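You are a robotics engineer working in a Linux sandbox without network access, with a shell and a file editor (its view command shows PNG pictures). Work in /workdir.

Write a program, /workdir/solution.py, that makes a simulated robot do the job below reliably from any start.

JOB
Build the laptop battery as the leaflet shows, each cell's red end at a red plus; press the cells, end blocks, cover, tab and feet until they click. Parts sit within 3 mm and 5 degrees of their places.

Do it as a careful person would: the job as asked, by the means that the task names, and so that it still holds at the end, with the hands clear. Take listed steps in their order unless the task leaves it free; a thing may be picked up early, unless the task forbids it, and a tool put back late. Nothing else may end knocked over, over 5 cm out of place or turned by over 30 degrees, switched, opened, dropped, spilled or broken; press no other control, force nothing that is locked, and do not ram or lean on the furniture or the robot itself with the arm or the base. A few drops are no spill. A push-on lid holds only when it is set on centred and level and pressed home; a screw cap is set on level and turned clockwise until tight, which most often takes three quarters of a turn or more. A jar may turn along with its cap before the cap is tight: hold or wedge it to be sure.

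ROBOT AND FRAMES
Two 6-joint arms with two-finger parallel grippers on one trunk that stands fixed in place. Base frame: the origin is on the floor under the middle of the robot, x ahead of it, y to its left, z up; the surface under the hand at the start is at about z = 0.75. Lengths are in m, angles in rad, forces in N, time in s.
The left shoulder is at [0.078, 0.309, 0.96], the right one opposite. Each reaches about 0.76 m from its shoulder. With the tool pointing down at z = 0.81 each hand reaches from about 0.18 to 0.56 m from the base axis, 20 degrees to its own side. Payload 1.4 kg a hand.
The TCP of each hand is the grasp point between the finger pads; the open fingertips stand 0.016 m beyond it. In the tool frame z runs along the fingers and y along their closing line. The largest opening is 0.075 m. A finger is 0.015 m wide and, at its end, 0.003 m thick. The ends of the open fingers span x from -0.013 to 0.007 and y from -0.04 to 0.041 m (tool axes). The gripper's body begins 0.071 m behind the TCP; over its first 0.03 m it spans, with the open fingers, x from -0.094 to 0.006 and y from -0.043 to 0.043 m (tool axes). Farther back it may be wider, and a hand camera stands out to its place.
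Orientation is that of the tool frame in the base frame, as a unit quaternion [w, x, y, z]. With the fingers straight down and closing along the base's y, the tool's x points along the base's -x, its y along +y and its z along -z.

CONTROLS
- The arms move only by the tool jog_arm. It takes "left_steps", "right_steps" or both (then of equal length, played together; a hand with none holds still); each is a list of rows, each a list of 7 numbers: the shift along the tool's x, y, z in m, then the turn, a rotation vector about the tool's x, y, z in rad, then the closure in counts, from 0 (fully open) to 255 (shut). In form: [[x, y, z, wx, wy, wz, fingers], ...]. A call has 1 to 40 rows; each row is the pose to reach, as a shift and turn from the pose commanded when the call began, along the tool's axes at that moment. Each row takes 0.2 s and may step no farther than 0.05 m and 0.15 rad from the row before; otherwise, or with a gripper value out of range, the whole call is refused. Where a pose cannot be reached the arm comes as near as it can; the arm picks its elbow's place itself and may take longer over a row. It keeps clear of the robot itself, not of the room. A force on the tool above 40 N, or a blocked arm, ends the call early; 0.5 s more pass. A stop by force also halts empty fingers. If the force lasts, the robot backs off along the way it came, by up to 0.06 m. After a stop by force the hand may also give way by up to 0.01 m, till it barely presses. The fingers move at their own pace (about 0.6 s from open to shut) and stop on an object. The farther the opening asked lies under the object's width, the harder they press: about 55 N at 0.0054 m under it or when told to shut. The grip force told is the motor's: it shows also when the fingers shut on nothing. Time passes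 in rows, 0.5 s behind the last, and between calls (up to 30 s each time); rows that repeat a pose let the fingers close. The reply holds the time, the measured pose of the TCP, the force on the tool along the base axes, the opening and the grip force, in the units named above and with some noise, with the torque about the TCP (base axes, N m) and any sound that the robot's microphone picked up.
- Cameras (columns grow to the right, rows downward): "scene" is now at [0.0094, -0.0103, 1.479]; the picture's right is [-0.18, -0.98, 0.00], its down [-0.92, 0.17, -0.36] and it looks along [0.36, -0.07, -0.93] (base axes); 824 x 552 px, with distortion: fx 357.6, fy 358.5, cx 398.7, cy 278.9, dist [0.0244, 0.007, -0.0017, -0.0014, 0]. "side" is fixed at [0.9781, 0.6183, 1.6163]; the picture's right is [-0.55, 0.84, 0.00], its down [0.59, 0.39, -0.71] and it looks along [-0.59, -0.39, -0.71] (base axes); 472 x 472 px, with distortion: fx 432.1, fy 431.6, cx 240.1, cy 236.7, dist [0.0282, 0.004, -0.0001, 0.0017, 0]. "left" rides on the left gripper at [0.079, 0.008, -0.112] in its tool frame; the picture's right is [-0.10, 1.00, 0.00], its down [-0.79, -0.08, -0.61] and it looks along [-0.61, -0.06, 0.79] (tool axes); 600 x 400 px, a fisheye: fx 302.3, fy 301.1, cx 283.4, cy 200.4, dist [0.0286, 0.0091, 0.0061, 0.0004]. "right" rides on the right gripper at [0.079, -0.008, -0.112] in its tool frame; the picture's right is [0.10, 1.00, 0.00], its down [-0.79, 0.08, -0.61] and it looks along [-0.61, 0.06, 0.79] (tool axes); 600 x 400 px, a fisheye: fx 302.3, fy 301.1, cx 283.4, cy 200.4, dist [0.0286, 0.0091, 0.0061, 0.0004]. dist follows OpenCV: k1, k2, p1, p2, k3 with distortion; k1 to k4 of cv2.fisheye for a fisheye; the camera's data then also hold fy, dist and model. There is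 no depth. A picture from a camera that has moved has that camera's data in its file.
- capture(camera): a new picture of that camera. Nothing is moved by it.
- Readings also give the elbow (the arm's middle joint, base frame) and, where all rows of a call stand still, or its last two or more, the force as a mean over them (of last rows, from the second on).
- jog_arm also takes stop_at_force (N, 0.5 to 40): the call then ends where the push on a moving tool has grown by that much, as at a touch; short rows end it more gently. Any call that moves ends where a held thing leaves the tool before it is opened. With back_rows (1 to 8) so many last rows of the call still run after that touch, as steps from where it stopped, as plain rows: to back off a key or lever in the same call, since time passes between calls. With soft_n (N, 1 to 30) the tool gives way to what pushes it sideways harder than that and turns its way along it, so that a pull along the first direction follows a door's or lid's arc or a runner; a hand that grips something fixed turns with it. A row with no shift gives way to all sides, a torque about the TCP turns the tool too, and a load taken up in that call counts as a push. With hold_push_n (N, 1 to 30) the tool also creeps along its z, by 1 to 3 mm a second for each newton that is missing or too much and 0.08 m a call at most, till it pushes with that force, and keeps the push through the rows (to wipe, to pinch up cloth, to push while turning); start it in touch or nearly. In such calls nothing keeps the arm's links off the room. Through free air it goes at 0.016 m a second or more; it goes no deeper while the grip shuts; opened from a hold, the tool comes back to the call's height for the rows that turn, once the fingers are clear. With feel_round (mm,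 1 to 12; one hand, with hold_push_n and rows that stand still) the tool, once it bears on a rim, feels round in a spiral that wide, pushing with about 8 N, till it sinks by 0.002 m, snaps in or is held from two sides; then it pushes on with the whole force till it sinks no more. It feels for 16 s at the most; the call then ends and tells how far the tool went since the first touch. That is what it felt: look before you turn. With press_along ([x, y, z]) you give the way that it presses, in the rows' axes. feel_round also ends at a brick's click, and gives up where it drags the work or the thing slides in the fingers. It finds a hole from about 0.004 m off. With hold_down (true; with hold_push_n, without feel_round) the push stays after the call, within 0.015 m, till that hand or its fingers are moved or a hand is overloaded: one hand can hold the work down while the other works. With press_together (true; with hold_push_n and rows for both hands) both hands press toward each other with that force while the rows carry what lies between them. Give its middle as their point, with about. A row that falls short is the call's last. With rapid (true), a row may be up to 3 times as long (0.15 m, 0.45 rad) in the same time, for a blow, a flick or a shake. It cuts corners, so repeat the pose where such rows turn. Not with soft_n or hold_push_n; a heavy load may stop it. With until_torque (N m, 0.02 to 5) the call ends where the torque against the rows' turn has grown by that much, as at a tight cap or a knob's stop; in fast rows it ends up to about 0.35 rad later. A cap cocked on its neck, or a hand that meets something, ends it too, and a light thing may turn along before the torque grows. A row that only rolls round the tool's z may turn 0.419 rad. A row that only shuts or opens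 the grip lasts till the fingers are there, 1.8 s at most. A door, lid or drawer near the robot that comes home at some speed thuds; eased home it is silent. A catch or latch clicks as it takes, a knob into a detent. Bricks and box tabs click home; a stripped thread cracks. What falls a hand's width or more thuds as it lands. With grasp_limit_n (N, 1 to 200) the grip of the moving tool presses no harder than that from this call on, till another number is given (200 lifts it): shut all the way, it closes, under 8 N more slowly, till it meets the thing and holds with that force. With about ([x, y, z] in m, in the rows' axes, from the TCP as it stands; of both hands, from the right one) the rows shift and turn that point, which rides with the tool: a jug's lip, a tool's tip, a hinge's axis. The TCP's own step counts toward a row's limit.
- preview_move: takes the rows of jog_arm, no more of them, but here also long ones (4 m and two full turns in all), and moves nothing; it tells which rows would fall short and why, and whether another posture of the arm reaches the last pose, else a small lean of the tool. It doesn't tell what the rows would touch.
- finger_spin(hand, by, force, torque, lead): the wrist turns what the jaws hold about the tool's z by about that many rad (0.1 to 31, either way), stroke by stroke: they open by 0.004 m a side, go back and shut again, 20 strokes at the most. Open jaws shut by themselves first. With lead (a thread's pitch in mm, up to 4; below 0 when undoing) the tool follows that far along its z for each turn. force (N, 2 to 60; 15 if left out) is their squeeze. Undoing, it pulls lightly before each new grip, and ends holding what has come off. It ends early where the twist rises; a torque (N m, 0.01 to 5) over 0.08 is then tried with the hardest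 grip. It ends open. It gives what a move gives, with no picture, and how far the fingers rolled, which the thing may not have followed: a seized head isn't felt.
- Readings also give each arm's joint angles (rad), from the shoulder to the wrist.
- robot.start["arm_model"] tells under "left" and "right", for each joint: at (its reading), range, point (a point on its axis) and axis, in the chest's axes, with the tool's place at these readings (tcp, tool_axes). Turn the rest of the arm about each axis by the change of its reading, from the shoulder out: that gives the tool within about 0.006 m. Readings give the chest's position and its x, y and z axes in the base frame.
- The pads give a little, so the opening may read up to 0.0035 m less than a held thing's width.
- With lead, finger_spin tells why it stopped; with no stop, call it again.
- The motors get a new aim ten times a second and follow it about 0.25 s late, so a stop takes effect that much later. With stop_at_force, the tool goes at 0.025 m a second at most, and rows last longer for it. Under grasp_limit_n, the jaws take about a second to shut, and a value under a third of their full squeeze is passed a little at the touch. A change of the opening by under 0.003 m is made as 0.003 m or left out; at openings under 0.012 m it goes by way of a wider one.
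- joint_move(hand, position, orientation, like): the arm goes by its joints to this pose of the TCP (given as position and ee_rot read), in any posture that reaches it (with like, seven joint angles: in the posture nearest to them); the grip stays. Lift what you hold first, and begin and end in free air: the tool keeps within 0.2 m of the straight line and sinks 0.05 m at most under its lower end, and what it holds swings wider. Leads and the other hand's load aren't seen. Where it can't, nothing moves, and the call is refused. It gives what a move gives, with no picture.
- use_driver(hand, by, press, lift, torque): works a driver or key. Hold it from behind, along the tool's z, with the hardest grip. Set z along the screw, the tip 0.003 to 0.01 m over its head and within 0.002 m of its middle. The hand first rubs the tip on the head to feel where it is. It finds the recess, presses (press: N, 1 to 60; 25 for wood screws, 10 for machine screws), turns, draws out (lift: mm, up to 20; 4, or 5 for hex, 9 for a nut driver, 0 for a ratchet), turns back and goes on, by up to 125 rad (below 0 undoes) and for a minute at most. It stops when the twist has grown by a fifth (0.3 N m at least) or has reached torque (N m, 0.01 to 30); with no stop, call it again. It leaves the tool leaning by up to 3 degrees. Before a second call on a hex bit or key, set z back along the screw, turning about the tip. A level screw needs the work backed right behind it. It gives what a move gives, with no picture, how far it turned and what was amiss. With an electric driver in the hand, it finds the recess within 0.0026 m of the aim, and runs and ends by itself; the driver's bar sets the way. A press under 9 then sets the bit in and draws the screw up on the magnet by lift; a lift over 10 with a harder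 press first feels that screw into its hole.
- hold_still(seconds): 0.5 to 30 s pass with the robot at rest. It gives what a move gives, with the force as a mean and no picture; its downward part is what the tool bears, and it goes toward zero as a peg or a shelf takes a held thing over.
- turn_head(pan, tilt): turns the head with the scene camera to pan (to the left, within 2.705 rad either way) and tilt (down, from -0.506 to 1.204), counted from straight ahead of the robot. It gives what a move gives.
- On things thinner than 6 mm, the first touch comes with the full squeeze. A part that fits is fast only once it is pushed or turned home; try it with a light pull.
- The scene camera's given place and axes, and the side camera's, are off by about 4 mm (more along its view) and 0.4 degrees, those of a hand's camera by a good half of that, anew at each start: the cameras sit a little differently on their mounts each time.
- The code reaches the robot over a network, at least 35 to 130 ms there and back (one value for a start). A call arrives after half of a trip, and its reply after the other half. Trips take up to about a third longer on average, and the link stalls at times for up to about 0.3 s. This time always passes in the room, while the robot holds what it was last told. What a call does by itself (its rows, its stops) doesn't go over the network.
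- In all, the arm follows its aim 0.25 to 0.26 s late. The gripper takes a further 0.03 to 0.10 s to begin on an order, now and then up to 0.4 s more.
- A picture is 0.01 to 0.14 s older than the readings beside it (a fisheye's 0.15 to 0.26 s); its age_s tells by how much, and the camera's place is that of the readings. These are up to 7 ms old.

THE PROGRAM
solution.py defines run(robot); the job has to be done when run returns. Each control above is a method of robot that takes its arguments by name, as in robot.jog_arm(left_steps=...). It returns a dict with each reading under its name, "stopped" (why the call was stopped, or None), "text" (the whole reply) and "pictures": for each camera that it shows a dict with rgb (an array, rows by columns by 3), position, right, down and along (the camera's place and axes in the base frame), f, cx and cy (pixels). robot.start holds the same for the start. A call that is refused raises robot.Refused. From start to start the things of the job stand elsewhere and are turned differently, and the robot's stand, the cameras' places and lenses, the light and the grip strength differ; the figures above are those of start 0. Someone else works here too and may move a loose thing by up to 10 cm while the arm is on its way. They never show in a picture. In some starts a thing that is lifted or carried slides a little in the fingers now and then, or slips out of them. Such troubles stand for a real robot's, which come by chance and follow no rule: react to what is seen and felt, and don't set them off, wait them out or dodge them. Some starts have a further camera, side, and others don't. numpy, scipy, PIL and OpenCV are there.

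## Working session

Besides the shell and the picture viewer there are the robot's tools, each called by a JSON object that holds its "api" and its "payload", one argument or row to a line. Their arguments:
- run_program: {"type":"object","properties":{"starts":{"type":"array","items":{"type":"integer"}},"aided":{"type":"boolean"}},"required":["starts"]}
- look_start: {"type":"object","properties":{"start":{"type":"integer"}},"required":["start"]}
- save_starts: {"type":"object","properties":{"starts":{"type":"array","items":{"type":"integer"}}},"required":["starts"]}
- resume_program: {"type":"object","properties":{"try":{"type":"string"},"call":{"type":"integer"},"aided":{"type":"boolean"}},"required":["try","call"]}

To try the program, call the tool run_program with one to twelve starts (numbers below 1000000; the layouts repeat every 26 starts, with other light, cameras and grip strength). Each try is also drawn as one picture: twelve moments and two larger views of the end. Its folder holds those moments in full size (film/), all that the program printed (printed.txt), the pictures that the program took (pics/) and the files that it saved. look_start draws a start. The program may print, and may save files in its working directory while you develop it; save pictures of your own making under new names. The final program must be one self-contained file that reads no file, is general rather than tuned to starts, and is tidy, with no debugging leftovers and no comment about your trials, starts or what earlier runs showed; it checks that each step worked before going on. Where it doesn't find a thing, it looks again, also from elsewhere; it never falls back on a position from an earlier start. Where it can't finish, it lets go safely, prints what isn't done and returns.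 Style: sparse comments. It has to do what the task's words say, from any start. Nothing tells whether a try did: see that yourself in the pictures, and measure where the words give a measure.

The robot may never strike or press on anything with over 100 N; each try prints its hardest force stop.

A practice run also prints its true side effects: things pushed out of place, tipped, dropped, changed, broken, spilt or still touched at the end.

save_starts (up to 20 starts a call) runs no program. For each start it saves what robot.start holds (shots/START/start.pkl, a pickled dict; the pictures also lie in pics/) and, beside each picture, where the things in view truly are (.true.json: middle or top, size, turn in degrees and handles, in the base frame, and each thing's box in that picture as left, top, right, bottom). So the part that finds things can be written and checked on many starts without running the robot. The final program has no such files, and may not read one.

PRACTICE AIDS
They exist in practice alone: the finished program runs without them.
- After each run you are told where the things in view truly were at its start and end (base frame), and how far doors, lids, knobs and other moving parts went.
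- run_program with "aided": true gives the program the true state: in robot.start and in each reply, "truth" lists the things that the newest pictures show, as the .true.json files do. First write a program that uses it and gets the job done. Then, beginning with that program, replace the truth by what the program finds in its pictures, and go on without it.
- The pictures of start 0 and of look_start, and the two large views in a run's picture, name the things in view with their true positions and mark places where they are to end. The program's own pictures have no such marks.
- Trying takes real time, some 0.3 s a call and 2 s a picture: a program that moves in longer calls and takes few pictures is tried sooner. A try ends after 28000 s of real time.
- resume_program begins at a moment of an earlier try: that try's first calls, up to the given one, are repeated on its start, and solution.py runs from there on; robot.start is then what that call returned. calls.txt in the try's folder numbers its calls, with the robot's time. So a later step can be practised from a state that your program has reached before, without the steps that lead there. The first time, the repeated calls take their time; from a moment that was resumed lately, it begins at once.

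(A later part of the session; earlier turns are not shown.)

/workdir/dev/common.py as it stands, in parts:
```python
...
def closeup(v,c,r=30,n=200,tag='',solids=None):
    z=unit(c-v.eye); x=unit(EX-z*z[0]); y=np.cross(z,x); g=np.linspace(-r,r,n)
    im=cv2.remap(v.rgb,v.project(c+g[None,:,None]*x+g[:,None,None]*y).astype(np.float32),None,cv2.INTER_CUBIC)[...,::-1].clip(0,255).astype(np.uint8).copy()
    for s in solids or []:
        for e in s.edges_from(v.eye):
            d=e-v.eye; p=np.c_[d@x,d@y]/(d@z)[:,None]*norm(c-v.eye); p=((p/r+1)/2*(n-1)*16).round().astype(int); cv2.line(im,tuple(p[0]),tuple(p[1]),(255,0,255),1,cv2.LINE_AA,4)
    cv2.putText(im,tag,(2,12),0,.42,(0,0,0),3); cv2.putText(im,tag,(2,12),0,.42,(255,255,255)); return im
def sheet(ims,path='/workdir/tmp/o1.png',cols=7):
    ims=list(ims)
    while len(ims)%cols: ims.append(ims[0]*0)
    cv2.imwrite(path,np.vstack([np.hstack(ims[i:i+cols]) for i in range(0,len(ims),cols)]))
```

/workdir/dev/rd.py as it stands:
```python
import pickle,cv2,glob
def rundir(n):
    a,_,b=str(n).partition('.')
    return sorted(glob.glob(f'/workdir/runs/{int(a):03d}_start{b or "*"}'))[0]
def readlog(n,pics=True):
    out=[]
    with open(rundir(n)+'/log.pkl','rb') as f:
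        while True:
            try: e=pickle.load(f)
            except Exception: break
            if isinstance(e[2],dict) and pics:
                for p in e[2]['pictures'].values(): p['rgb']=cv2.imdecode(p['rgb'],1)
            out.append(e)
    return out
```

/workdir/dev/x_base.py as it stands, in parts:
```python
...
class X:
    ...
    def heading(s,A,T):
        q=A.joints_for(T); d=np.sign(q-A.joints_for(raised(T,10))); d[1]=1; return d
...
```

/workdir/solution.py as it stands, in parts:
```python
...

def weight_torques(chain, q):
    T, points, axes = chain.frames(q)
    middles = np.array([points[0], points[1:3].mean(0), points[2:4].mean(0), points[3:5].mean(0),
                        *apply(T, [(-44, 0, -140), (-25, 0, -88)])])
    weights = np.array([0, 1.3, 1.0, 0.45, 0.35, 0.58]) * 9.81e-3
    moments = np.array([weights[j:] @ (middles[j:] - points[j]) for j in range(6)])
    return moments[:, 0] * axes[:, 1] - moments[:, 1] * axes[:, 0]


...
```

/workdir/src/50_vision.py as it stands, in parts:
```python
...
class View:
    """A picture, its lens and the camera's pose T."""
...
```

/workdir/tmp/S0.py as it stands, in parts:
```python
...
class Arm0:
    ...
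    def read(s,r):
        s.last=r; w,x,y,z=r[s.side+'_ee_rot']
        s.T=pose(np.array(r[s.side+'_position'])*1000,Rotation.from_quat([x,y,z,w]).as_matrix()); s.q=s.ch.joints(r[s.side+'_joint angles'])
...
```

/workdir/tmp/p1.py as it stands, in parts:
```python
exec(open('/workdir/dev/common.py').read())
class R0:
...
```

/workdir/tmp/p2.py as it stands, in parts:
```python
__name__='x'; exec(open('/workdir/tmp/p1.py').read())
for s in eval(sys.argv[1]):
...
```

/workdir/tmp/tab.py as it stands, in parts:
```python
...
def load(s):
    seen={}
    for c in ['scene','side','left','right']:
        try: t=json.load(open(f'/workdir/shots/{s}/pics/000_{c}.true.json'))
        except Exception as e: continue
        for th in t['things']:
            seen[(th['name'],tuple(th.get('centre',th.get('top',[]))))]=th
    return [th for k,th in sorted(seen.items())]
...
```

{"api": "run_program", "payload": {
  "starts": [1,7,10,17],
  "aided": true
}}

```text
start 1: the program ran to its end; ended at 838 s after 490 calls; force stops 3, the hardest at 47 N; side effects: none; picture: runs/020_start1/film.png
truly, at the start (base frame, m): red protection board middle [0.522, -0.286, 0.769], turned -8.0 degrees; yellow thermal cutout middle [0.352, -0.237, 0.769], turned 107.0 degrees; green round cell middle [0.374, 0.28, 0.769], turned -88.0 degrees; green round cell middle [0.343, 0.181, 0.769], turned 86.0 degrees; green round cell middle [0.432, 0.281, 0.769], turned 92.0 degrees; green round cell middle [0.434, 0.185, 0.769], turned -88.0 degrees; green round cell middle [0.49, 0.283, 0.769], turned -88.0 degrees; green round cell middle [0.515, 0.189, 0.771], turned 150.0 degrees; blue contact block middle [0.433, -0.308, 0.767], turned 14.0 degrees; white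 charge gauge middle [0.316, -0.034, 0.757], turned 172.0 degrees; black battery cover middle [0.381, 0.002, 0.768], turned -88.0 degrees; orange release tab middle [0.471, -0.363, 0.755], turned 172.0 degrees; grey battery foot middle [0.313, 0.063, 0.755], turned 157.0 degrees; grey battery foot middle [0.439, -0.184, 0.765], turned -178.0 degrees; battery mat board middle [0.439, 0.003, 0.758], turned -88.0 degrees; grey battery shell middle [0.479, 0.005, 0.768], turned -88.0 degrees
truly, at the end (base frame, m): red protection board middle [0.522, -0.287, 0.769], turned -8.0 degrees; yellow thermal cutout middle [0.353, -0.238, 0.769], turned 107.0 degrees; green round cell middle [0.498, 0.004, 0.772], turned -89.0 degrees; green round cell middle [0.479, 0.061, 0.779], turned -88.0 degrees; green round cell middle [0.5, -0.065, 0.772], turned -90.0 degrees; green round cell middle [0.496, 0.073, 0.772], turned -89.0 degrees; green round cell middle [0.49, 0.288, 0.769], turned -88.0 degrees; green round cell middle [0.516, 0.189, 0.77], turned 150.0 degrees; blue contact block middle [0.484, -0.112, 0.773], turned 92.0 degrees; white charge gauge middle [0.477, 0.119, 0.773], turned 91.0 degrees; black battery cover middle [0.382, 0.001, 0.768], turned -88.0 degrees; orange release tab middle [0.471, -0.363, 0.755], turned 172.0 degrees; grey battery foot middle [0.313, 0.063, 0.755], turned 157.0 degrees; grey battery foot middle [0.439, -0.184, 0.765], turned -178.0 degrees; battery leaflet middle [0.462, 0.59, 0.883], turned -68.0 degrees; top key middle [0.589, 0.366, 0.774], slid to -0.0 (shut 0.0, open 0.002)
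truly, parts that move: num key slides from 0 (shut) to 2 (open) mm: -0 at the start, -0 to -0 on the way, -0 at the end; prt key slides from 0 (shut) to 2 (open) mm: -0 at the start, -0 to -0 on the way, -0 at the end; top key slides from 0 (shut) to 2 (open) mm: -0 at the start, -0 to -0 on the way, -0 at the end; power button slides from 0 (shut) to 1 (open) mm: -0 at the start, -0 to -0 on the way, -0 at the end; louder button slides from 0 (shut) to 1 (open) mm: -0 at the start, -0 to -0 on the way, -0 at the end; quieter button slides from 0 (shut) to 1 (open) mm: -0 at the start, -0 to -0 on the way, -0 at the end; f one key slides from 0 (shut) to 2 (open) mm: -0 at the start, -0 to -0 on the way, -0 at the end; fan wheel turns from 0 (shut) to 360 (open) degrees: -0 at the start, -0 to -0 on the way, -0 at the end
Trouble: the grasp of the cell failed
Trouble: the cell 4 is not seated
Trouble: the cell 4 does not go in
Trouble: the left arm stopped short: stopped in row 9 (left hand): the held thing left the tool; the commanded pose is now the measured one
Trouble: the cell 4 does not go in
Trouble: the cell 4 does not go in
Trouble: the cell 4 does not go in
Trouble: the cell 4 does not go in
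Trouble: the cell 4 does not go in
Not done: cell 4, cell 5, cell 6, board, cutout, cover, left foot, right foot, tab
calls 490 sim s 838 MB 178 real s 948 cpu s 43

start 7: the program ran to its end; ended at 161 s after 74 calls; force stops 0; side effects: none; picture: runs/020_start7/film.png
truly, at the start (base frame, m): red protection board middle [0.419, -0.426, 0.759], turned 10.0 degrees; yellow thermal cutout middle [0.493, -0.105, 0.765], turned -157.0 degrees; green round cell middle [0.345, 0.212, 0.769], turned -95.0 degrees; green round cell middle [0.337, 0.116, 0.769], turned 85.0 degrees; green round cell middle [0.403, 0.207, 0.769], turned 85.0 degrees; green round cell middle [0.395, 0.112, 0.769], turned -95.0 degrees; green round cell middle [0.495, 0.187, 0.769], turned 81.0 degrees; green round cell middle [0.453, 0.107, 0.769], turned -95.0 degrees; blue contact block middle [0.292, -0.406, 0.757], turned 22.0 degrees; white charge gauge middle [0.252, -0.192, 0.757], turned -13.0 degrees; black battery cover middle [0.322, -0.065, 0.768], turned -95.0 degrees; orange release tab middle [0.275, -0.274, 0.765], turned -66.0 degrees; grey battery foot middle [0.266, -0.347, 0.765], turned 95.0 degrees; grey battery foot middle [0.494, -0.158, 0.755], turned 12.0 degrees; battery mat board middle [0.38, -0.07, 0.758], turned -95.0 degrees; grey battery shell middle [0.42, -0.073, 0.768], turned -95.0 degrees
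truly, at the end (base frame, m): red protection board middle [0.419, -0.426, 0.759], turned 10.0 degrees; yellow thermal cutout middle [0.493, -0.105, 0.765], turned -157.0 degrees; green round cell middle [0.345, 0.212, 0.769], turned -95.0 degrees; green round cell middle [0.337, 0.116, 0.769], turned 85.0 degrees; green round cell middle [0.403, 0.207, 0.769], turned 85.0 degrees; green round cell middle [0.395, 0.112, 0.769], turned -95.0 degrees; green round cell middle [0.495, 0.187, 0.769], turned 81.0 degrees; green round cell middle [0.453, 0.107, 0.769], turned -95.0 degrees; blue contact block middle [0.292, -0.406, 0.757], turned 22.0 degrees; white charge gauge middle [0.252, -0.192, 0.757], turned -13.0 degrees; black battery cover middle [0.322, -0.065, 0.768], turned -95.0 degrees; orange release tab middle [0.275, -0.274, 0.765], turned -66.0 degrees; grey battery foot middle [0.266, -0.347, 0.765], turned 95.0 degrees; grey battery foot middle [0.494, -0.158, 0.755], turned 12.0 degrees; battery leaflet middle [0.468, 0.51, 0.883], turned -75.0 degrees; copper heat sink middle [0.566, -0.319, 0.766], turned -97.0 degrees
truly, parts that move: power button slides from 0 (shut) to 1 (open) mm: -0 at the start, -0 to -0 on the way, -0 at the end; louder button slides from 0 (shut) to 1 (open) mm: -0 at the start, -0 to -0 on the way, -0 at the end; quieter button slides from 0 (shut) to 1 (open) mm: -0 at the start, -0 to -0 on the way, -0 at the end
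Trouble: the right arm stopped short: out of reach
Trouble: the right arm stopped short: out of reach
Trouble: the right arm stopped short: out of reach
Trouble: the right arm stopped short: out of reach
Trouble: the right arm stopped short: out of reach
Trouble: the right arm stopped short: out of reach
Trouble: the right arm stopped short: out of reach
Trouble: the right arm stopped short: out of reach
Not done: gauge, contact block, cell 1, cell 2, cell 3, cell 4, cell 5, cell 6, board, cutout, cover, left foot, right foot, tab
calls 74 sim s 161 MB 176 real s 131 cpu s 32

start 10: the program ran to its end; ended at 177 s after 79 calls; force stops 0; side effects: none; picture: runs/020_start10/film.png
truly, at the start (base frame, m): red protection board middle [0.358, -0.353, 0.759], turned -30.0 degrees; yellow thermal cutout middle [0.308, -0.054, 0.759], turned 115.0 degrees; green round cell middle [0.36, 0.277, 0.769], turned -87.0 degrees; green round cell middle [0.366, 0.182, 0.769], turned 93.0 degrees; green round cell middle [0.418, 0.28, 0.769], turned 93.0 degrees; green round cell middle [0.423, 0.184, 0.769], turned -87.0 degrees; green round cell middle [0.504, 0.301, 0.77], turned -130.0 degrees; green round cell middle [0.481, 0.187, 0.769], turned -87.0 degrees; blue contact block middle [0.464, -0.348, 0.757], turned -108.0 degrees; white charge gauge middle [0.487, -0.25, 0.767], turned 135.0 degrees; black battery cover middle [0.374, 0.0, 0.768], turned -87.0 degrees; orange release tab middle [0.304, 0.008, 0.755], turned 105.0 degrees; grey battery foot middle [0.563, -0.139, 0.755], turned 103.0 degrees; grey battery foot middle [0.49, -0.161, 0.765], turned -72.0 degrees; battery mat board middle [0.432, 0.003, 0.758], turned -87.0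 degrees; grey battery shell middle [0.472, 0.005, 0.768], turned -87.0 degrees
truly, at the end (base frame, m): red protection board middle [0.358, -0.353, 0.759], turned -30.0 degrees; yellow thermal cutout middle [0.308, -0.054, 0.759], turned 115.0 degrees; green round cell middle [0.36, 0.277, 0.769], turned -87.0 degrees; green round cell middle [0.366, 0.182, 0.769], turned 93.0 degrees; green round cell middle [0.418, 0.28, 0.769], turned 93.0 degrees; green round cell middle [0.423, 0.184, 0.769], turned -87.0 degrees; green round cell middle [0.504, 0.301, 0.77], turned -130.0 degrees; green round cell middle [0.481, 0.187, 0.769], turned -87.0 degrees; blue contact block middle [0.464, -0.348, 0.757], turned -108.0 degrees; white charge gauge middle [0.487, -0.25, 0.767], turned 135.0 degrees; black battery cover middle [0.374, 0.0, 0.768], turned -87.0 degrees; orange release tab middle [0.304, 0.008, 0.755], turned 105.0 degrees; grey battery foot middle [0.563, -0.139, 0.755], turned 103.0 degrees; grey battery foot middle [0.49, -0.161, 0.765], turned -72.0 degrees; battery leaflet middle [0.443, 0.589, 0.883], turned -67.0 degrees; top key middle [0.574, 0.368, 0.774], slid to -0.0 (shut 0.0, open 0.002)
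truly, parts that move: top key slides from 0 (shut) to 2 (open) mm: -0 at the start, -0 to -0 on the way, -0 at the end; power button slides from 0 (shut) to 1 (open) mm: -0 at the start, -0 to -0 on the way, -0 at the end; f five key slides from 0 (shut) to 2 (open) mm: -0 at the start, -0 to -0 on the way, -0 at the end; louder button slides from 0 (shut) to 1 (open) mm: -0 at the start, -0 to -0 on the way, -0 at the end; quieter button slides from 0 (shut) to 1 (open) mm: -0 at the start, -0 to -0 on the way, -0 at the end
solution.py:1399: UserWarning: Gimbal lock detected. Setting third angle to zero since it is not possible to uniquely determine all angles.
  note("found", kind.name, T)
Trouble: the gauge is not where it was
Trouble: the grasp of the gauge failed
solution.py:1427: UserWarning: Gimbal lock detected. Setting third angle to zero since it is not possible to uniquely determine all angles.
  note("measure", kind.name, fit.score / fit.count, chart.shows(kind, fit.T), fit.T, truth=kind)
Trouble: the grasp of the gauge failed
Trouble: there is no way to grasp the gauge
Trouble: the gauge is not where it was
Trouble: there is no way to grasp the gauge
Trouble: the grasp of the gauge failed
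Trouble: there is no way to grasp the gauge
Not done: gauge, contact block, cell 1, cell 2, cell 3, cell 4, cell 5, cell 6, board, cutout, cover, left foot, right foot, tab
calls 79 sim s 177 MB 176 real s 165 cpu s 32

start 17: the program ran to its end; ended at 232 s after 106 calls; force stops 0; side effects: none; picture: runs/020_start17/film.png
truly, at the start (base frame, m): red protection board middle [0.486, -0.247, 0.769], turned 15.0 degrees; yellow thermal cutout middle [0.532, -0.038, 0.769], turned -142.0 degrees; green round cell middle [0.362, 0.286, 0.769], turned -87.0 degrees; green round cell middle [0.367, 0.191, 0.769], turned 93.0 degrees; green round cell middle [0.42, 0.289, 0.769], turned 93.0 degrees; green round cell middle [0.424, 0.193, 0.769], turned -87.0 degrees; green round cell middle [0.504, 0.295, 0.769], turned 108.0 degrees; green round cell middle [0.482, 0.196, 0.769], turned -87.0 degrees; blue contact block middle [0.369, -0.219, 0.767], turned 28.0 degrees; white charge gauge middle [0.561, -0.157, 0.762], turned 13.0 degrees; black battery cover middle [0.376, 0.009, 0.768], turned -87.0 degrees; orange release tab middle [0.352, -0.343, 0.755], turned -24.0 degrees; grey battery foot middle [0.471, -0.347, 0.755], turned 53.0 degrees; grey battery foot middle [0.421, -0.35, 0.755], turned -91.0 degrees; battery mat board middle [0.434, 0.012, 0.758], turned -87.0 degrees; grey battery shell middle [0.474, 0.014, 0.768], turned -87.0 degrees
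truly, at the end (base frame, m): red protection board middle [0.486, -0.247, 0.769], turned 15.0 degrees; yellow thermal cutout middle [0.532, -0.038, 0.769], turned -142.0 degrees; green round cell middle [0.362, 0.286, 0.769], turned -87.0 degrees; green round cell middle [0.367, 0.191, 0.769], turned 93.0 degrees; green round cell middle [0.42, 0.289, 0.769], turned 93.0 degrees; green round cell middle [0.424, 0.193, 0.769], turned -87.0 degrees; green round cell middle [0.506, 0.296, 0.769], turned 108.0 degrees; green round cell middle [0.482, 0.196, 0.769], turned -87.0 degrees; blue contact block middle [0.369, -0.219, 0.767], turned 28.0 degrees; white charge gauge middle [0.421, -0.153, 0.767], turned 91.0 degrees; black battery cover middle [0.376, 0.009, 0.768], turned -87.0 degrees; orange release tab middle [0.352, -0.343, 0.755], turned -24.0 degrees; grey battery foot middle [0.471, -0.347, 0.755], turned 53.0 degrees; grey battery foot middle [0.421, -0.35, 0.755], turned -91.0 degrees; battery leaflet middle [0.445, 0.598, 0.883], turned -67.0 degrees; top key middle [0.575, 0.377, 0.774], slid to -0.0 (shut 0.0, open 0.002)
truly, parts that move: top key slides from 0 (shut) to 2 (open) mm: -0 at the start, -0 to -0 on the way, -0 at the end; f five key slides from 0 (shut) to 2 (open) mm: -0 at the start, -0 to -0 on the way, -0 at the end; louder button slides from 0 (shut) to 1 (open) mm: -0 at the start, -0 to -0 on the way, -0 at the end; quieter button slides from 0 (shut) to 1 (open) mm: -0 at the start, -0 to -0 on the way, -0 at the end; front left heat sink screw turns from 0 (shut) to 2320 (open) degrees: 0 at the start, 0 to 0 on the way, 0 at the end; front right heat sink screw turns from 0 (shut) to 2320 (open) degrees: 0 at the start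, 0 to 0 on the way, 0 at the end
Trouble: the gauge has been moved
solution.py:1427: UserWarning: Gimbal lock detected. Setting third angle to zero since it is not possible to uniquely determine all angles.
  note("measure", kind.name, fit.score / fit.count, chart.shows(kind, fit.T), fit.T, truth=kind)
Trouble: the gauge is not where it was
Trouble: the gauge is not where it was
Trouble: the grasp of the gauge failed
Trouble: the grasp of the gauge failed
Trouble: the right arm stopped short: out of reach
Trouble: the grasp of the gauge failed
Trouble: there is no way to grasp the gauge
Not done: gauge, contact block, cell 1, cell 2, cell 3, cell 4, cell 5, cell 6, board, cutout, cover, left foot, right foot, tab
calls 106 sim s 232 MB 181 real s 198 cpu s 34
```

```bash
cd /workdir && cat runs/020_start1/dbg.txt | grep -v found | head -175 | cut -c1-150
```

```text
4 head view 0.59 
6 look l 0.64/532 0.74/287 [-7.7 4.1 7.1 -1.3 0.5 -1.1] 
8 look l 0.70/346 0.73/287 [-1.5 -0.3 -2.1 -0.4 0.3 -0.3] 
10 look l 0.67/377 0.79/930 [0.7 -0.8 0.4 0.2 0.2 -0.0] 
13 look r 0.68/315 0.63/321 [-7.3 5.0 1.6 2.4 0.7 2.2] 
15 look r 0.81/161 0.63/342 [1.3 -0.6 0.1 0.0 -0.2 0.2] 
17 look r 0.66/157 0.76/970 [0.0 -0.6 0.2 0.0 -0.2 0.1] 
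17 polarity 6.45 -0.27 6 
17 ===== gauge 
19 look r 0.76/214 0.72/337 [0.6 0.6 -0.1 -0.0 -0.2 0.1] 
19 measure gauge 1.07 True [34.0 -163.7 -2.5 0.0 0.0 -97.5] TRUE [32.7 -164.2 -3.0] y-100 t0
19 refine gauge 0.66/211 True [34.0 -164.1 -2.5 0.0 0.1 -99.3] TRUE [32.7 -164.2 -3.0] y-100 t0
21 look r 0.26/98 0.77/638 [1.0 -0.1 -0.3 -0.0 -0.2 -0.0] 
21 measure gauge 1.09 True [33.9 -164.0 -2.5 0.0 0.0 80.9] TRUE [32.7 -164.2 -3.0] y-100 t0
21 refine gauge 0.71/177 True [34.0 -164.0 -2.5 0.0 0.0 80.9] TRUE [32.7 -164.2 -3.0] y-100 t0
21 plan left 0.51 True take [34.1 -163.4 12.7 180.0 -4.0 -99.1] leave [-114.7 0.2 29.2 180.0 -4.0 180.0] 
26 look l 0.78/517 0.79/124 [-1.4 -0.7 -0.2 0.1 0.3 0.2] 
26 refine gauge 0.74/210 True [34.4 -164.2 -2.5 0.0 0.1 80.6] TRUE [32.7 -164.2 -3.0] y-100 t0
27 at take [-0.5 -2.1 -1.4 -0.3 0.1 0.1] 
28 at take again [-1.9 -0.7 -1.0 -0.0 0.6 -0.2] 
29 width 29.00 30.00 
30 look l 0.79/495 0.81/137 [0.4 0.3 -0.2 0.1 -0.0 -0.1] 
30 hold 0.71/163 [0.2 -0.1 -0.1 0.1 0.3 -0.2] 29.00 
35 look l 0.75/394 0.62/178 [-0.4 -0.4 0.2 0.0 0.1 0.0] 
35 hold 0.77/167 0.78/170 [0.9 0.0 0.5 -0.0 -1.8 0.0] 29.00 
37 eased in [1.0 1.0] [-1.3 -0.9 0.3 -0.0 0.4 -0.1] [] 
42 look l 0.69/294 0.77/714 [0.0 -0.6 -0.9 -0.0 0.1 -0.1] 
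42 refine gauge 0.92/159 True [-116.0 -0.0 13.2 -0.2 0.6 -0.5] TRUE [-116.7 0.1 14.0] y179 t0
42 in seat [-0.1 0.3 0.7 -0.2 0.6 -0.5] 
44 touch [-0.9 -2.7 0.2 -0.6 0.3 -0.3] 
45 press 14 [0.5 -0.1 -0.9 -0.1 -0.1 0.1] ['heard: snap'] 
46 ===== contact block 
49 look r 0.75/147 0.73/317 [0.3 -0.6 0.0 -0.0 0.0 -0.1] 
49 measure block 0.98 True [311.3 -54.6 7.5 0.0 0.0 102.3] TRUE [310.6 -56.9 7.0] y102 t0
49 refine block 0.78/327 True [311.1 -54.6 7.4 0.0 0.0 102.1] TRUE [310.6 -56.9 7.0] y102 t0
49 plan right 0.03 True take [311.3 -55.7 22.9 180.0 8.0 -77.9] leave [116.2 -0.3 29.5 -180.0 8.0 0.0] 
52 look r 0.53/202 0.69/299 [0.4 0.5 0.5 0.1 0.0 0.1] 
52 refine block 0.80/351 True [311.2 -55.1 7.4 -0.0 0.0 101.8] TRUE [310.6 -56.9 7.0] y102 t0
53 at take [0.3 -0.9 -0.5 -0.3 -0.2 0.2] 
54 width 35.00 36.00 
55 look r 0.53/200 0.70/286 [0.1 -0.2 0.1 -0.0 0.0 -0.2] 
55 hold 0.77/308 [0.1 -0.0 -0.0 -0.0 0.2 0.0] 35.00 
60 look r 0.80/184 0.62/298 [-0.2 0.9 0.2 0.3 0.1 0.3] 
60 hold 0.69/306 0.70/305 [0.1 -0.0 -0.0 0.0 0.7 -0.1] 35.00 
62 eased in [1.0 1.0] [1.1 -0.2 -0.5 0.4 -0.3 0.3] [] 
67 look r 0.65/258 0.70/768 [-0.3 -0.7 -0.6 -0.0 -0.1 -0.0] 
67 refine block 0.79/297 True [116.2 -0.6 13.5 -0.2 -0.8 -179.6] TRUE [115.4 -1.0 14.0] y-180 t0
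67 in seat [0.0 -0.2 1.0 0.2 0.8 0.4] 
69 touch [-0.1 -1.2 -0.1 -0.2 -0.2 0.0] 
70 press 14 [-0.3 0.1 -1.1 -0.1 -0.1 0.0] ['heard: snap'] 
71 ===== cell 1 
74 look l 0.70/412 0.74/661 [-0.4 -0.0 0.6 -0.0 -0.1 0.1] 
74 measure cell 0.80 True [-182.8 -39.1 9.0 0.0 0.0 -0.8] TRUE [-182.1 -38.6 9.0] y0 t2
74 refine cell 0.71/166 True [-182.7 -39.4 8.9 0.0 0.4 0.0] TRUE [-182.1 -38.6 9.0] y0 t2
74 plan left 0.07 True take [-183.2 -39.4 20.9 180.0 3.6 -180.0] leave [-68.9 15.8 30.9 174.0 4.0 179.5] 
77 look l 0.67/370 0.67/47 [-0.2 0.9 0.6 0.2 -0.0 -0.0] 
77 refine cell 0.42/204 True [-182.4 -39.5 8.8 0.0 1.1 0.1] TRUE [-182.1 -38.6 9.0] y0 t2
78 at take [-0.6 -1.9 -1.7 -0.5 0.4 -0.3] 
79 at take again [-0.4 -2.1 -2.0 -0.3 0.2 0.1] 
80 width 19.80 18.00 
82 TROUBLE the grasp of the cell failed 
85 look l 0.69/416 0.73/688 [0.6 0.4 0.1 0.1 -0.1 -0.0] 
85 measure cell 0.81 True [-182.6 -39.4 9.0 0.0 0.0 -0.6] TRUE [-182.1 -38.6 9.0] y0 t2
85 refine cell 0.73/168 True [-182.8 -39.5 8.9 0.0 0.4 0.1] TRUE [-182.1 -38.6 9.0] y0 t2
85 plan left 0.07 True take [-183.2 -39.5 20.9 180.0 3.6 -179.9] leave [-69.0 15.7 30.9 174.0 4.0 179.5] 
88 look l 0.69/380 0.68/48 [-0.4 0.5 0.3 0.1 0.0 0.0] 
88 refine cell 0.40/208 True [-182.5 -39.4 8.8 0.0 1.0 -0.1] TRUE [-182.1 -38.6 9.0] y0 t2
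89 at take [0.3 -1.2 -0.2 -0.1 0.1 -0.2] 
90 width 17.20 18.00 
91 look l 0.71/398 0.69/57 [0.0 -0.0 -0.0 0.0 -0.0 0.1] 
91 hold 0.33/138 [0.1 -0.1 -0.2 -0.0 0.1 -0.1] 17.20 
95 look l 0.75/242 0.57/520 [-0.6 0.0 -0.2 0.1 0.0 0.0] 
95 hold 0.29/135 0.28/148 [-0.1 -0.1 -0.2 -0.0 0.6 0.0] 17.20 
97 eased in [1.0 1.0] [-1.5 -1.8 0.5 -0.2 0.5 0.1] [] 
102 look l 0.65/268 0.76/865 [0.3 -0.2 0.0 0.0 0.0 -0.0] 
102 refine cell 0.56/176 True [-69.6 17.3 18.7 -0.0 -1.0 0.4] TRUE [-69.0 17.4 19.0] y0 t2
102 in seat [-0.3 0.2 6.7 -0.0 -1.0 0.5] 
104 touch [-1.1 -1.8 0.6 -0.2 0.4 -0.2] 
105 press 14 [0.6 -2.3 -5.9 -0.5 -0.1 -0.1] ['heard: snap'] 
106 ===== cell 2 
108 look l 0.69/451 0.76/367 [0.6 -0.7 -0.3 -0.1 -0.1 -0.1] 
108 measure cell 0.88 True [-279.0 -97.1 9.0 0.0 0.0 0.3] TRUE [-279.1 -95.3 9.0] y0 t2
108 refine cell 0.74/171 True [-278.7 -97.6 8.9 -0.0 0.5 0.2] TRUE [-279.1 -95.3 9.0] y0 t2
108 plan left 0.19 True take [-280.8 -97.6 21.5 -180.0 15.5 -179.8] leave [-2.6 15.7 31.6 173.8 15.9 178.2] 
111 look l 0.63/415 0.65/33 [-0.5 0.9 0.8 0.2 -0.0 -0.0] 
111 refine cell 0.48/197 True [-278.6 -97.6 8.9 0.0 0.7 -0.2] TRUE [-279.1 -95.3 9.0] y0 t2
112 at take [0.5 -1.7 -2.7 -0.4 -0.0 -0.2] 
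113 at take again [0.7 -0.3 -0.5 -0.3 -0.0 0.0] 
114 width 16.80 18.00 
115 look l 0.57/486 0.61/55 [-0.4 -0.2 -0.7 -0.1 0.0 0.1] 
115 hold 0.34/137 [-2.1 -0.2 -0.7 -0.0 -1.5 -0.2] 16.80 
119 look l 0.80/56 0.52/448 [-0.0 0.5 -0.2 0.1 0.0 -0.1] 
119 hold 0.36/134 0.36/134 [-0.3 -0.2 -0.2 -0.0 0.2 -0.1] 16.80 
121 eased in [1.0 1.0] [1.6 -0.1 -1.0 -0.2 -0.2 0.1] [] 
126 look l 0.78/115 0.79/819 [0.2 -0.5 -0.1 -0.0 0.0 0.0] 
126 refine cell 0.54/178 True [-0.6 17.8 18.9 -1.2 0.8 0.2] TRUE [-1.0 17.1 19.0] y0 t5
126 in seat [0.1 0.6 6.9 -0.0 0.8 0.2] 
128 touch [-1.3 -2.5 -0.7 -0.6 0.4 -0.4] 
129 press 14 [0.4 -0.5 -5.1 -0.3 0.1 -0.1] ['heard: snap'] 
130 ===== cell 3 
132 look l 0.69/476 0.74/323 [0.5 0.1 -0.8 -0.0 -0.1 -0.1] 
132 measure cell 0.89 True [-278.3 -39.6 9.0 0.0 0.0 -179.7] TRUE [-278.1 -38.3 9.0] y-180 t2
132 refine cell 0.75/165 True [-277.7 -39.9 8.8 -0.0 -0.3 -180.0] TRUE [-278.1 -38.3 9.0] y-180 t2
132 plan left 0.69 True take [-273.5 -40.0 21.4 -180.0 28.3 0.0] leave [64.2 15.8 31.5 173.2 27.8 176.8] 
135 look l 0.69/236 0.00/0 [0.9 0.2 0.7 0.2 -0.1 0.1] 
135 refine cell 0.37/196 True [-278.1 -40.0 8.8 -0.0 0.2 179.9] TRUE [-278.1 -38.3 9.0] y-180 t2
136 at take [2.1 -0.2 -0.1 -0.1 -0.1 -0.3] 
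137 width 16.80 18.00 
138 look l 0.74/421 0.00/0 [0.5 0.2 0.2 0.1 0.1 -0.0] 
138 hold 0.40/120 [-0.2 -0.2 -0.0 -0.0 0.2 -0.1] 16.80 
142 look l 0.79/45 0.62/467 [-1.2 0.9 -0.8 0.1 0.1 -0.0] 
142 hold 0.42/125 0.41/123 [0.1 -0.0 0.0 -0.1 0.1 -0.1] 16.80 
144 eased in [1.0 1.0] [-0.8 -4.0 -1.3 -0.8 0.0 -0.2] [] 
148 look l 0.74/39 0.60/446 [0.0 -0.2 -0.0 -0.0 -0.0 0.0] 
148 hold 0.36/121 0.33/122 [-0.1 0.2 -0.1 0.1 0.7 0.2] 16.80 
150 eased in [-1.0 -1.0] [1.1 -0.1 -0.0 -0.4 -0.1 -0.3] [] 
155 look l 0.62/76 0.79/673 [-0.7 -0.8 -1.5 -0.1 0.1 -0.0] 
155 refine cell 0.54/172 True [69.3 16.7 18.7 0.6 -0.3 0.2] TRUE [69.0 15.6 19.0] y0 t4
155 in seat [0.2 -0.2 6.7 0.0 -0.3 0.3] 
157 touch [-2.5 -1.9 -1.4 -0.3 0.3 -0.3] 
158 press 14 [-2.3 -0.1 -3.1 -0.1 0.4 0.1] [] 
159 press 22 [-1.9 -0.4 -3.1 -0.1 0.5 -0.0] [] 
160 press 29 [-1.0 -1.1 -3.2 -0.2 0.6 -0.1] [] 
163 ===== cell 4 
166 look l 0.63/709 0.71/288 [-0.0 0.1 -0.4 -0.0 -0.1 -0.0] 
166 measure cell 0.79 True [-180.2 -130.2 9.0 0.0 0.0 175.3] TRUE [-181.2 -129.7 9.0] y174 t10
166 refine cell 0.66/171 True [-180.1 -130.4 8.9 -0.0 -0.4 174.1] TRUE [-181.2 -129.7 9.0] y174 t10
166 plan left 0.13 True take [-180.0 -130.4 20.5 -180.0 0.4 -5.9] leave [-69.0 -17.3 30.6 -180.0 -0.0 179.9] 
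169 look l 0.76/470 0.81/262 [0.1 0.2 0.8 0.1 -0.1 0.1] 
169 refine cell 0.55/206 True [-179.9 -130.4 8.8 -0.0 0.1 173.9] TRUE [-181.2 -129.7 9.0] y174 t10
170 at take [0.3 -1.7 0.5 -0.1 -0.0 0.2] 
171 width 16.80 18.00 
172 look l 0.74/482 0.76/230 [-0.5 0.0 0.2 -0.0 0.1 -0.1] 
172 hold 0.44/135 [-0.2 -0.1 -0.1 0.0 1.1 0.1] 16.80 
176 look l 0.76/243 0.49/417 [-0.2 0.5 0.5 0.1 -0.0 0.0] 
176 hold 0.40/134 0.30/142 [-0.1 0.1 -0.2 0.0 0.8 0.2] 16.80 
178 eased in [1.0 1.0] [0.7 -0.7 0.6 0.1 -0.5 0.1] [] 
183 look l 0.76/298 0.73/507 [-0.2 -0.7 -0.7 -0.1 0.1 -0.0] 
183 refine cell 0.53/182 True [-70.7 -18.5 20.0 1.1 -2.1 2.3] TRUE [-70.3 -17.5 18.0] y0 t12
183 in seat [-1.0 -0.8 8.0 0.0 -2.1 2.3] 
185 touch [-0.9 -2.2 -1.6 -0.3 0.3 -0.2] 
186 press 14 [-0.4 -1.1 -1.7 -0.3 0.2 -0.0] [] 
187 press 22 [-0.2 -1.2 -1.5 -0.3 0.1 -0.0] [] 
188 press 29 [0.0 -1.6 -1.8 -0.4 0.2 -0.1] [] 
189 press 35 [-1.0 -0.6 -1.8 -0.7 0.3 0.1] [] 
195 look l 0.78/309 0.72/538 [-0.3 0.1 -0.4 -0.0 0.0 0.1] 
195 refine cell 0.55/176 True [-70.7 -18.8 18.4 -0.5 -3.8 2.2] TRUE [-70.3 -17.5 17.0] y-1 t10
195 in seat [-1.1 -1.0 6.4 -0.0 -3.8 2.2] 
197 touch [-1.6 -1.9 -1.8 -0.3 0.0 0.1] 
198 press 14 [0.4 -0.4 -0.0 -0.1 -0.0 -0.0] [] 
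199 press 22 [0.2 -0.2 -0.1 -0.1 0.0 -0.0] [] 
200 press 29 [0.2 -0.1 -0.1 -0.1 0.0 -0.0] [] 
201 press 35 [-0.2 -0.1 -0.0 0.0 -0.1 0.0] [] 
204 TROUBLE the cell 4 is not seated 
207 look l 0.73/218 0.73/777 [-0.4 0.6 1.0 0.1 -0.0 -0.1] 
207 measure cell 0.92 True [-69.7 -17.0 15.1 11.6 -10.2 -1.0] TRUE [-69.3 -17.6 17.0] y-1 t10
207 refine cell 0.52/160 True [-70.5 -17.9 16.8 11.6 -8.8 -0.9] TRUE [-69.3 -17.6 17.0] y-1 t10
209 look l 0.74/503 0.81/886 [-0.4 0.3 0.6 0.1 -0.0 -0.0] 
209 measure cell 0.90 True [-69.7 -17.2 15.6 21.9 -11.5 -0.4] TRUE [-69.3 -17.6 17.0] y-1 t10
209 refine cell 0.44/177 True [-69.5 -17.9 17.0 22.6 -11.2 -2.1] TRUE [-69.3 -17.6 17.0] y-1 t10
209 plan left 0.54 True take [-64.0 -20.4 30.4 169.5 3.3 179.3] leave [-61.4 -19.0 31.2 173.9 -8.0 -179.2] 
212 look l 0.85/214 0.60/568 [-0.7 0.2 0.4 -0.0 -0.0 0.1] 
212 refine cell 0.33/189 True [-69.8 -17.8 16.5 22.6 -9.3 -0.2] TRUE [-69.3 -17.6 17.0] y-1 t10
213 at take [1.0 -0.4 -0.1 0.0 -0.3 -0.1] 
214 width 17.80 18.00 
215 look l 0.77/211 0.56/605 [0.4 -1.0 -0.5 -0.1 0.0 -0.2] 
215 hold 0.39/141 [-0.3 1.1 -0.1 -0.1 0.4 0.7] 17.80 
219 look l 0.73/266 0.11/362 [-0.2 0.1 -0.3 0.0 -0.0 0.1] 
219 hold 0.23/156 0.22/164 [1.7 -0.7 0.1 0.1 -2.8 -0.4] 17.20 
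221 eased in [1.0 1.0] [-0.5 -1.6 8.5 0.1 0.3 -0.1] [] 
224 look l 0.76/237 0.10/386 [0.1 0.2 -0.1 0.0 0.0 -0.0] 
224 hold 0.25/152 0.21/148 [-0.2 -0.1 -0.5 0.0 -2.5 -0.0] 17.20 
226 eased in [-1.0 -1.0] [-0.2 -0.6 3.7 0.7 1.7 -0.3] [] 
230 look l 0.81/270 0.46/363 [-0.5 -0.4 -1.4 -0.4 0.1 -0.1] 
230 hold 0.38/147 0.35/149 [-0.0 -0.2 -0.4 0.0 -0.9 -0.1] 17.20 
```

```bash
cd /workdir && cat >> dev/common.py <<'E'
def note(*a,**k): pass
def runviews(run):
    L=readlog(run); out={}
    with open(rundir(run)+'/vposes.pkl','rb') as f:
        while True:
            try: n,T,h=pickle.load(f)
            except Exception: break
            v=View(list(L[n][2]['pictures'].values())[0],T); v.hidden=np.unpackbits(h)[:v.hidden.size].reshape(v.hidden.shape); out[n]=v
    return out
E
cat > dev/cu.py <<'E'
# usage: cu.py run x y z r n1 n2 ... [/ run x y z r n...]   close-ups (r=0: whole pictures)
exec(open('/workdir/dev/common.py').read())
ims=[]
for g in ' '.join(sys.argv[1:]).split('/'):
    a=g.split(); V=runviews(a[0]); c=np.array(list(map(float,a[1:4]))); r=float(a[4])
    for n in a[5:]:
        if r: ims.append(closeup(V[int(n)],c,r,330,tag=f'{a[0]} {n}'))
        else:
            im=cv2.resize(V[int(n)].rgb[...,::-1].clip(0,255).astype(np.uint8),(600,400)); cv2.putText(im,f'{a[0]} {n}',(2,14),0,.5,(0,255,255)); ims.append(im)
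sheet(ims,cols=min(len(ims),4 if r else 2))
E
python3 dev/cu.py 20.1 -69 -10 15 48 102 176 183 195 207 209 212 215
```

```text
(no output)
```

View /workdir/tmp/o1.png

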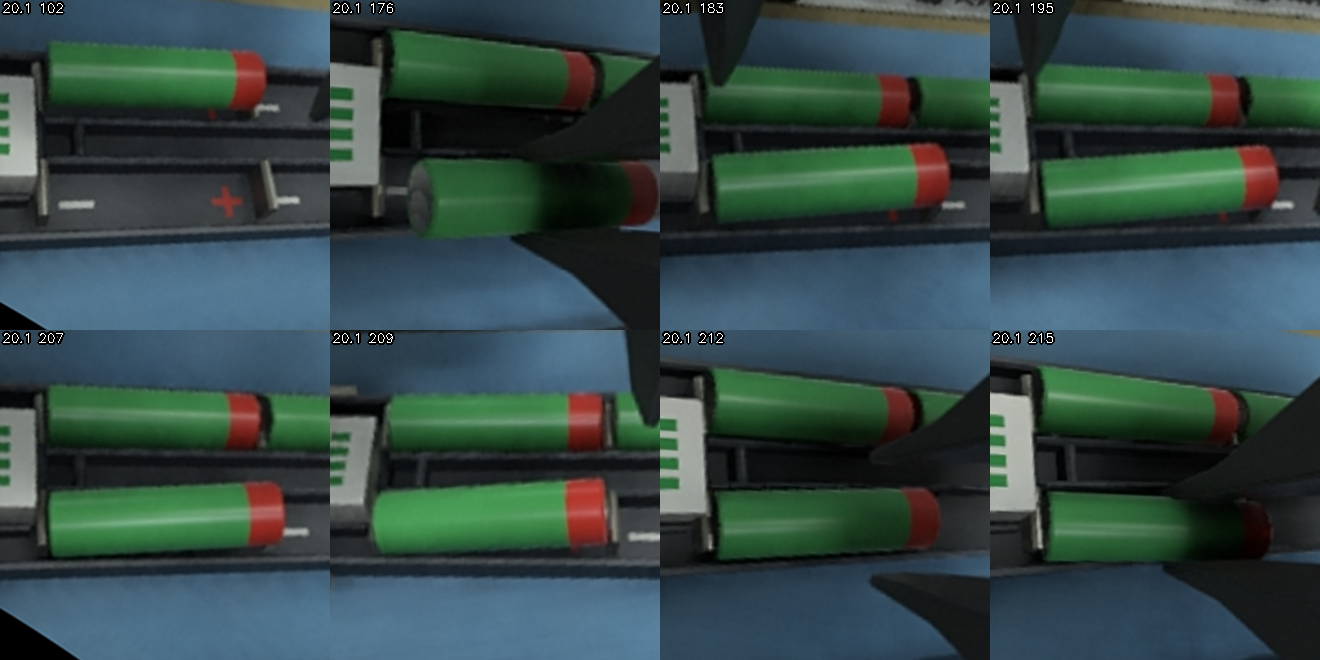

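```bash
cd /workdir && ls runs/020_start1 && cp solution.py tmp/sol020.py && cat > dev/replay.py <<'E'
import sys,os,io,contextlib; sys.path+=['/workdir/dev']
from rd import readlog
class Done(BaseException): pass
def replay(run,sol,patch=None,upto=10**9):
    L=readlog(run)
    class Fake:
        class Refused(Exception): pass
        start=L[0][2]; n=0
        def __getattr__(s,name):
            def call(**kw):
                s.n+=1
                if s.n>=min(len(L),upto+1): raise Done()
                assert L[s.n][0]==name,(s.n,name,L[s.n][0])
                if isinstance(L[s.n][2],str): raise s.Refused(L[s.n][2])
                return L[s.n][2]
            return call
    G={'__name__':'sol'}; exec(compile(open(sol).read(),sol,'exec'),G)
    if patch: patch(G)
    os.makedirs('/tmp/rp',exist_ok=True); os.chdir('/tmp/rp')
    try: G['run'](Fake())
    except Done: pass
    return G
E
cat > tmp/j1.py <<'E'
import sys; sys.path+=['/workdir/dev']
from replay import *; import numpy as np,pickle
D=[]
def patch(G):
    A=G['Arm']; f0=A.follow
    def follow(s,legs,rest=2):
        q0=s.q.copy(); h0=s.heading.copy(); tr=s.trim.copy(); f0(s,legs,rest)
        if rest>1:
            e,p=legs[-1]; prev=q0 if p<12 or len(legs)<2 else legs[-2][0]
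            D.append(dict(run=run,n=G['_LOG'].n,side=s.side,pace=p,travel=e-prev,err=s.q-e,h=s.heading.copy(),h0=h0,lag=s.command-s.q,tau=G['weight_torques'](s.chain,e),q=e))
    A.follow=follow
for run in ('20.1','20.10','20.17'):
    with contextlib.redirect_stdout(io.StringIO()): replay(run,'/workdir/tmp/sol020.py',patch,330)
pickle.dump(D,open('/workdir/tmp/j1.pkl','wb'))
f=lambda a:' '.join(f'{1000*x:4.0f}' for x in a)
for d in [d for d in D if d['run']=='20.1' and d['side']=='left'][:42]: print(f"{d['n']:3d} {d['pace']:4.1f} tr",f(d['travel']),'| err',f(d['err']),'| lag',f(d['lag']))
E
OMP_NUM_THREADS=1 python3 tmp/j1.py 2>&1 | grep -v -i 'gimbal\|note('
```

```text
calls.txt
dbg.txt
film
film.png
log.pkl
pics
printed.txt
solution.py
vposes.pkl
  5 15.0 tr  -96   95  -76   -4    0  -57 | err   -4   -0   11   -8   11   -7 | lag   -3   26  -23   -4  -11   -5
  7 15.0 tr   -9  -18   34  -39   -1   93 | err   -1    4   -3    6    7    4 | lag   -6  -28   16  -16   -7    9
  9 15.0 tr    3    2   -3  -12    0 -101 | err    1    5    2    1   -4   -1 | lag    6   19  -15  -12    4  -12
 11 15.0 tr   77  -65   39   42   -1   99 | err   -4   -0    0    1   -7   -2 | lag   11  -14   13   10    7   15
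 24 15.0 tr  -97   70  -53  -15    4  -90 | err   -3    5    4   -8    4    0 | lag   -4   21  -17   -3    8  -13
 25  4.5 tr   -2   22   20  -44   -4   -5 | err   -0    1    6   -3   -1   -2 | lag   -7   26    7   -7  -11  -11
 27  4.5 tr   -2   43    4  -51    4    8 | err   -2    1    6   -2    3    2 | lag   -5   26    4   -7    9   11
 28  2.0 tr    2   -1   -6    2   -3    3 | err    4    2    1    4   -6    2 | lag    3   24  -14    6   -6   10
 33 15.0 tr   19    3   -5    1   -6  101 | err    1    3    3   -0    1    2 | lag    6   24  -16   11  -13   11
 34  4.5 tr   -1    7    9  -22   -1   -2 | err    3    3   14   -8    0   -3 | lag    4   24   -4    0  -13   -9
 41 15.0 tr   11  -16   21  -26    8  -93 | err    0    9   -8   14    4   -6 | lag    7  -35   18  -18    8   -7
 43 15.0 tr    1   13   -8  -13   -1    1 | err    0    8    3    6    5   -6 | lag    7   18  -16  -11    7   -6
 47 15.0 tr   93  -90   69   39   -1   59 | err   -1   -6    3    2  -16    6 | lag    8   -8    7    9    5    6
 73 15.0 tr  -82   94  -78  -20    2  -60 | err   -6    5    5    7    3   -6 | lag   -1   21  -18  -11    9   -6
 75 15.0 tr   -7  -20   40  -24    4   98 | err   -1    5   -3    7    7    4 | lag   -6  -29   12  -10    5    9
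 76  4.5 tr    0   12   15  -36   -7    0 | err   -3    3   -1    7   -5    6 | lag   -4   20   11  -11   -7    7
 78  4.5 tr   -4   48   20  -69   -6  -15 | err   -2    6   -1    6   -4   -1 | lag   -5   17   10  -13   -8  -11
 79  2.0 tr    2   -6    1   -6    4   -2 | err    4    3    4   -1    1   -3 | lag    3  -27    6   -9   11   -9
 84 15.0 tr    7   19  -40   23   -4  -96 | err    2   -3   12   -7   -1    0 | lag    5   26  -25   17  -11  -12
 86 15.0 tr   -7  -20   39  -22    4   97 | err   -1    2    3   -2    6    3 | lag   -6  -25    7   -8    6   10
 87  4.5 tr   -5   15    9  -29   -5    1 | err    0   -2    5   -5   -2    2 | lag   -7   22    5   -5  -10   10
 89  4.5 tr   -7   51   14  -59   -6   -4 | err   -2   -1    3   -0   -1   -3 | lag   -5   22    7   -7  -11   -9
 94 15.0 tr  -29   61  -90   19   -8  -27 | err   -3    6    3   -1   -1   -3 | lag   -4   19  -16   12  -11   -9
101 15.0 tr    8    4  -12    3   -0  -99 | err    1    4   -0    4   -5   -4 | lag    6   22  -13    7   -7   -7
103 15.0 tr    4   15  -25    7    3    2 | err    0    6   -4    5    5    3 | lag    7   20   -9    7    7    9
107 15.0 tr   54  -53   92  -19   -1    0 | err    2    7    1   -7   -7   11 | lag    5  -30    8   -0   -4    1
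109 15.0 tr    0  -17   28  -13   18   98 | err    2    4   -3    2   -0    1 | lag    5  -23   11   -9   12   11
110  4.5 tr   -2   19   17  -38    2   -1 | err   -4   -4    0   -1   -2    1 | lag   -3   21    8   -7   14   11
112  4.5 tr   -7   65   30  -87   -1    0 | err   -1    7    3   -4    1    2 | lag   -6   12    4   -3   11   11
113  2.0 tr    1   -7   -3    4   -1   -2 | err   -2    4   -4    5    1   -5 | lag   -5  -24   -8    5   11   -7
118 15.0 tr  -52   61 -100   19  -12  -51 | err   -2    1    6    3   -1   -3 | lag   -5   23  -20    9  -10   -9
125 15.0 tr    2    2   -6    0  -14  -93 | err    1    5   -6    8   -2    1 | lag    6   20   -7    4   -9  -12
127 15.0 tr    3    2   -1  -23    1    1 | err    1   -1    4    2   -5   -7 | lag    6   26  -17   -9   -7   -5
131 15.0 tr   79  -30   54   20   -2   -0 | err    3    1   -2    1   -8   17 | lag    4  -27    9    9   -4   -5
133 15.0 tr   -7  -12   24   -6  -26 -100 | err    2    6   -4    2    2    2 | lag   -9  -28   11   -7  -14  -14
134  4.5 tr   -8   12   16  -33   -2   -5 | err   -1    4  -10   11   -0   -7 | lag   -6   15   17  -16  -12   -5
136  4.5 tr    8   43   39  -91    8   19 | err    1    2   -3    2    2    4 | lag    6   15   14  -12   10    9
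141 15.0 tr  -20   28  -31   -7   31  105 | err   -1    7   -8    5   -2    1 | lag   -6   15   -5  -19   14   10
147 15.0 tr    1   11    3  -18   -2   -1 | err   -4    2   15   -4   -6    6 | lag   -3   20   -1  -10   -6    5
154 15.0 tr   -5   -4    5   -6  -37  -95 | err    0    1   13   -7   -2    2 | lag   -7  -29    1   -8  -10  -14
156 15.0 tr   -0   19  -40   -1   -1   -1 | err   -0   -6   14  -13   -3   -4 | lag   -7   28  -28   -2   -8   -8
165 15.0 tr   38  -57   91   21   -1    0 | err    3   -0    7   -1   11   -6 | lag    4  -22    6   12    0   -6
```

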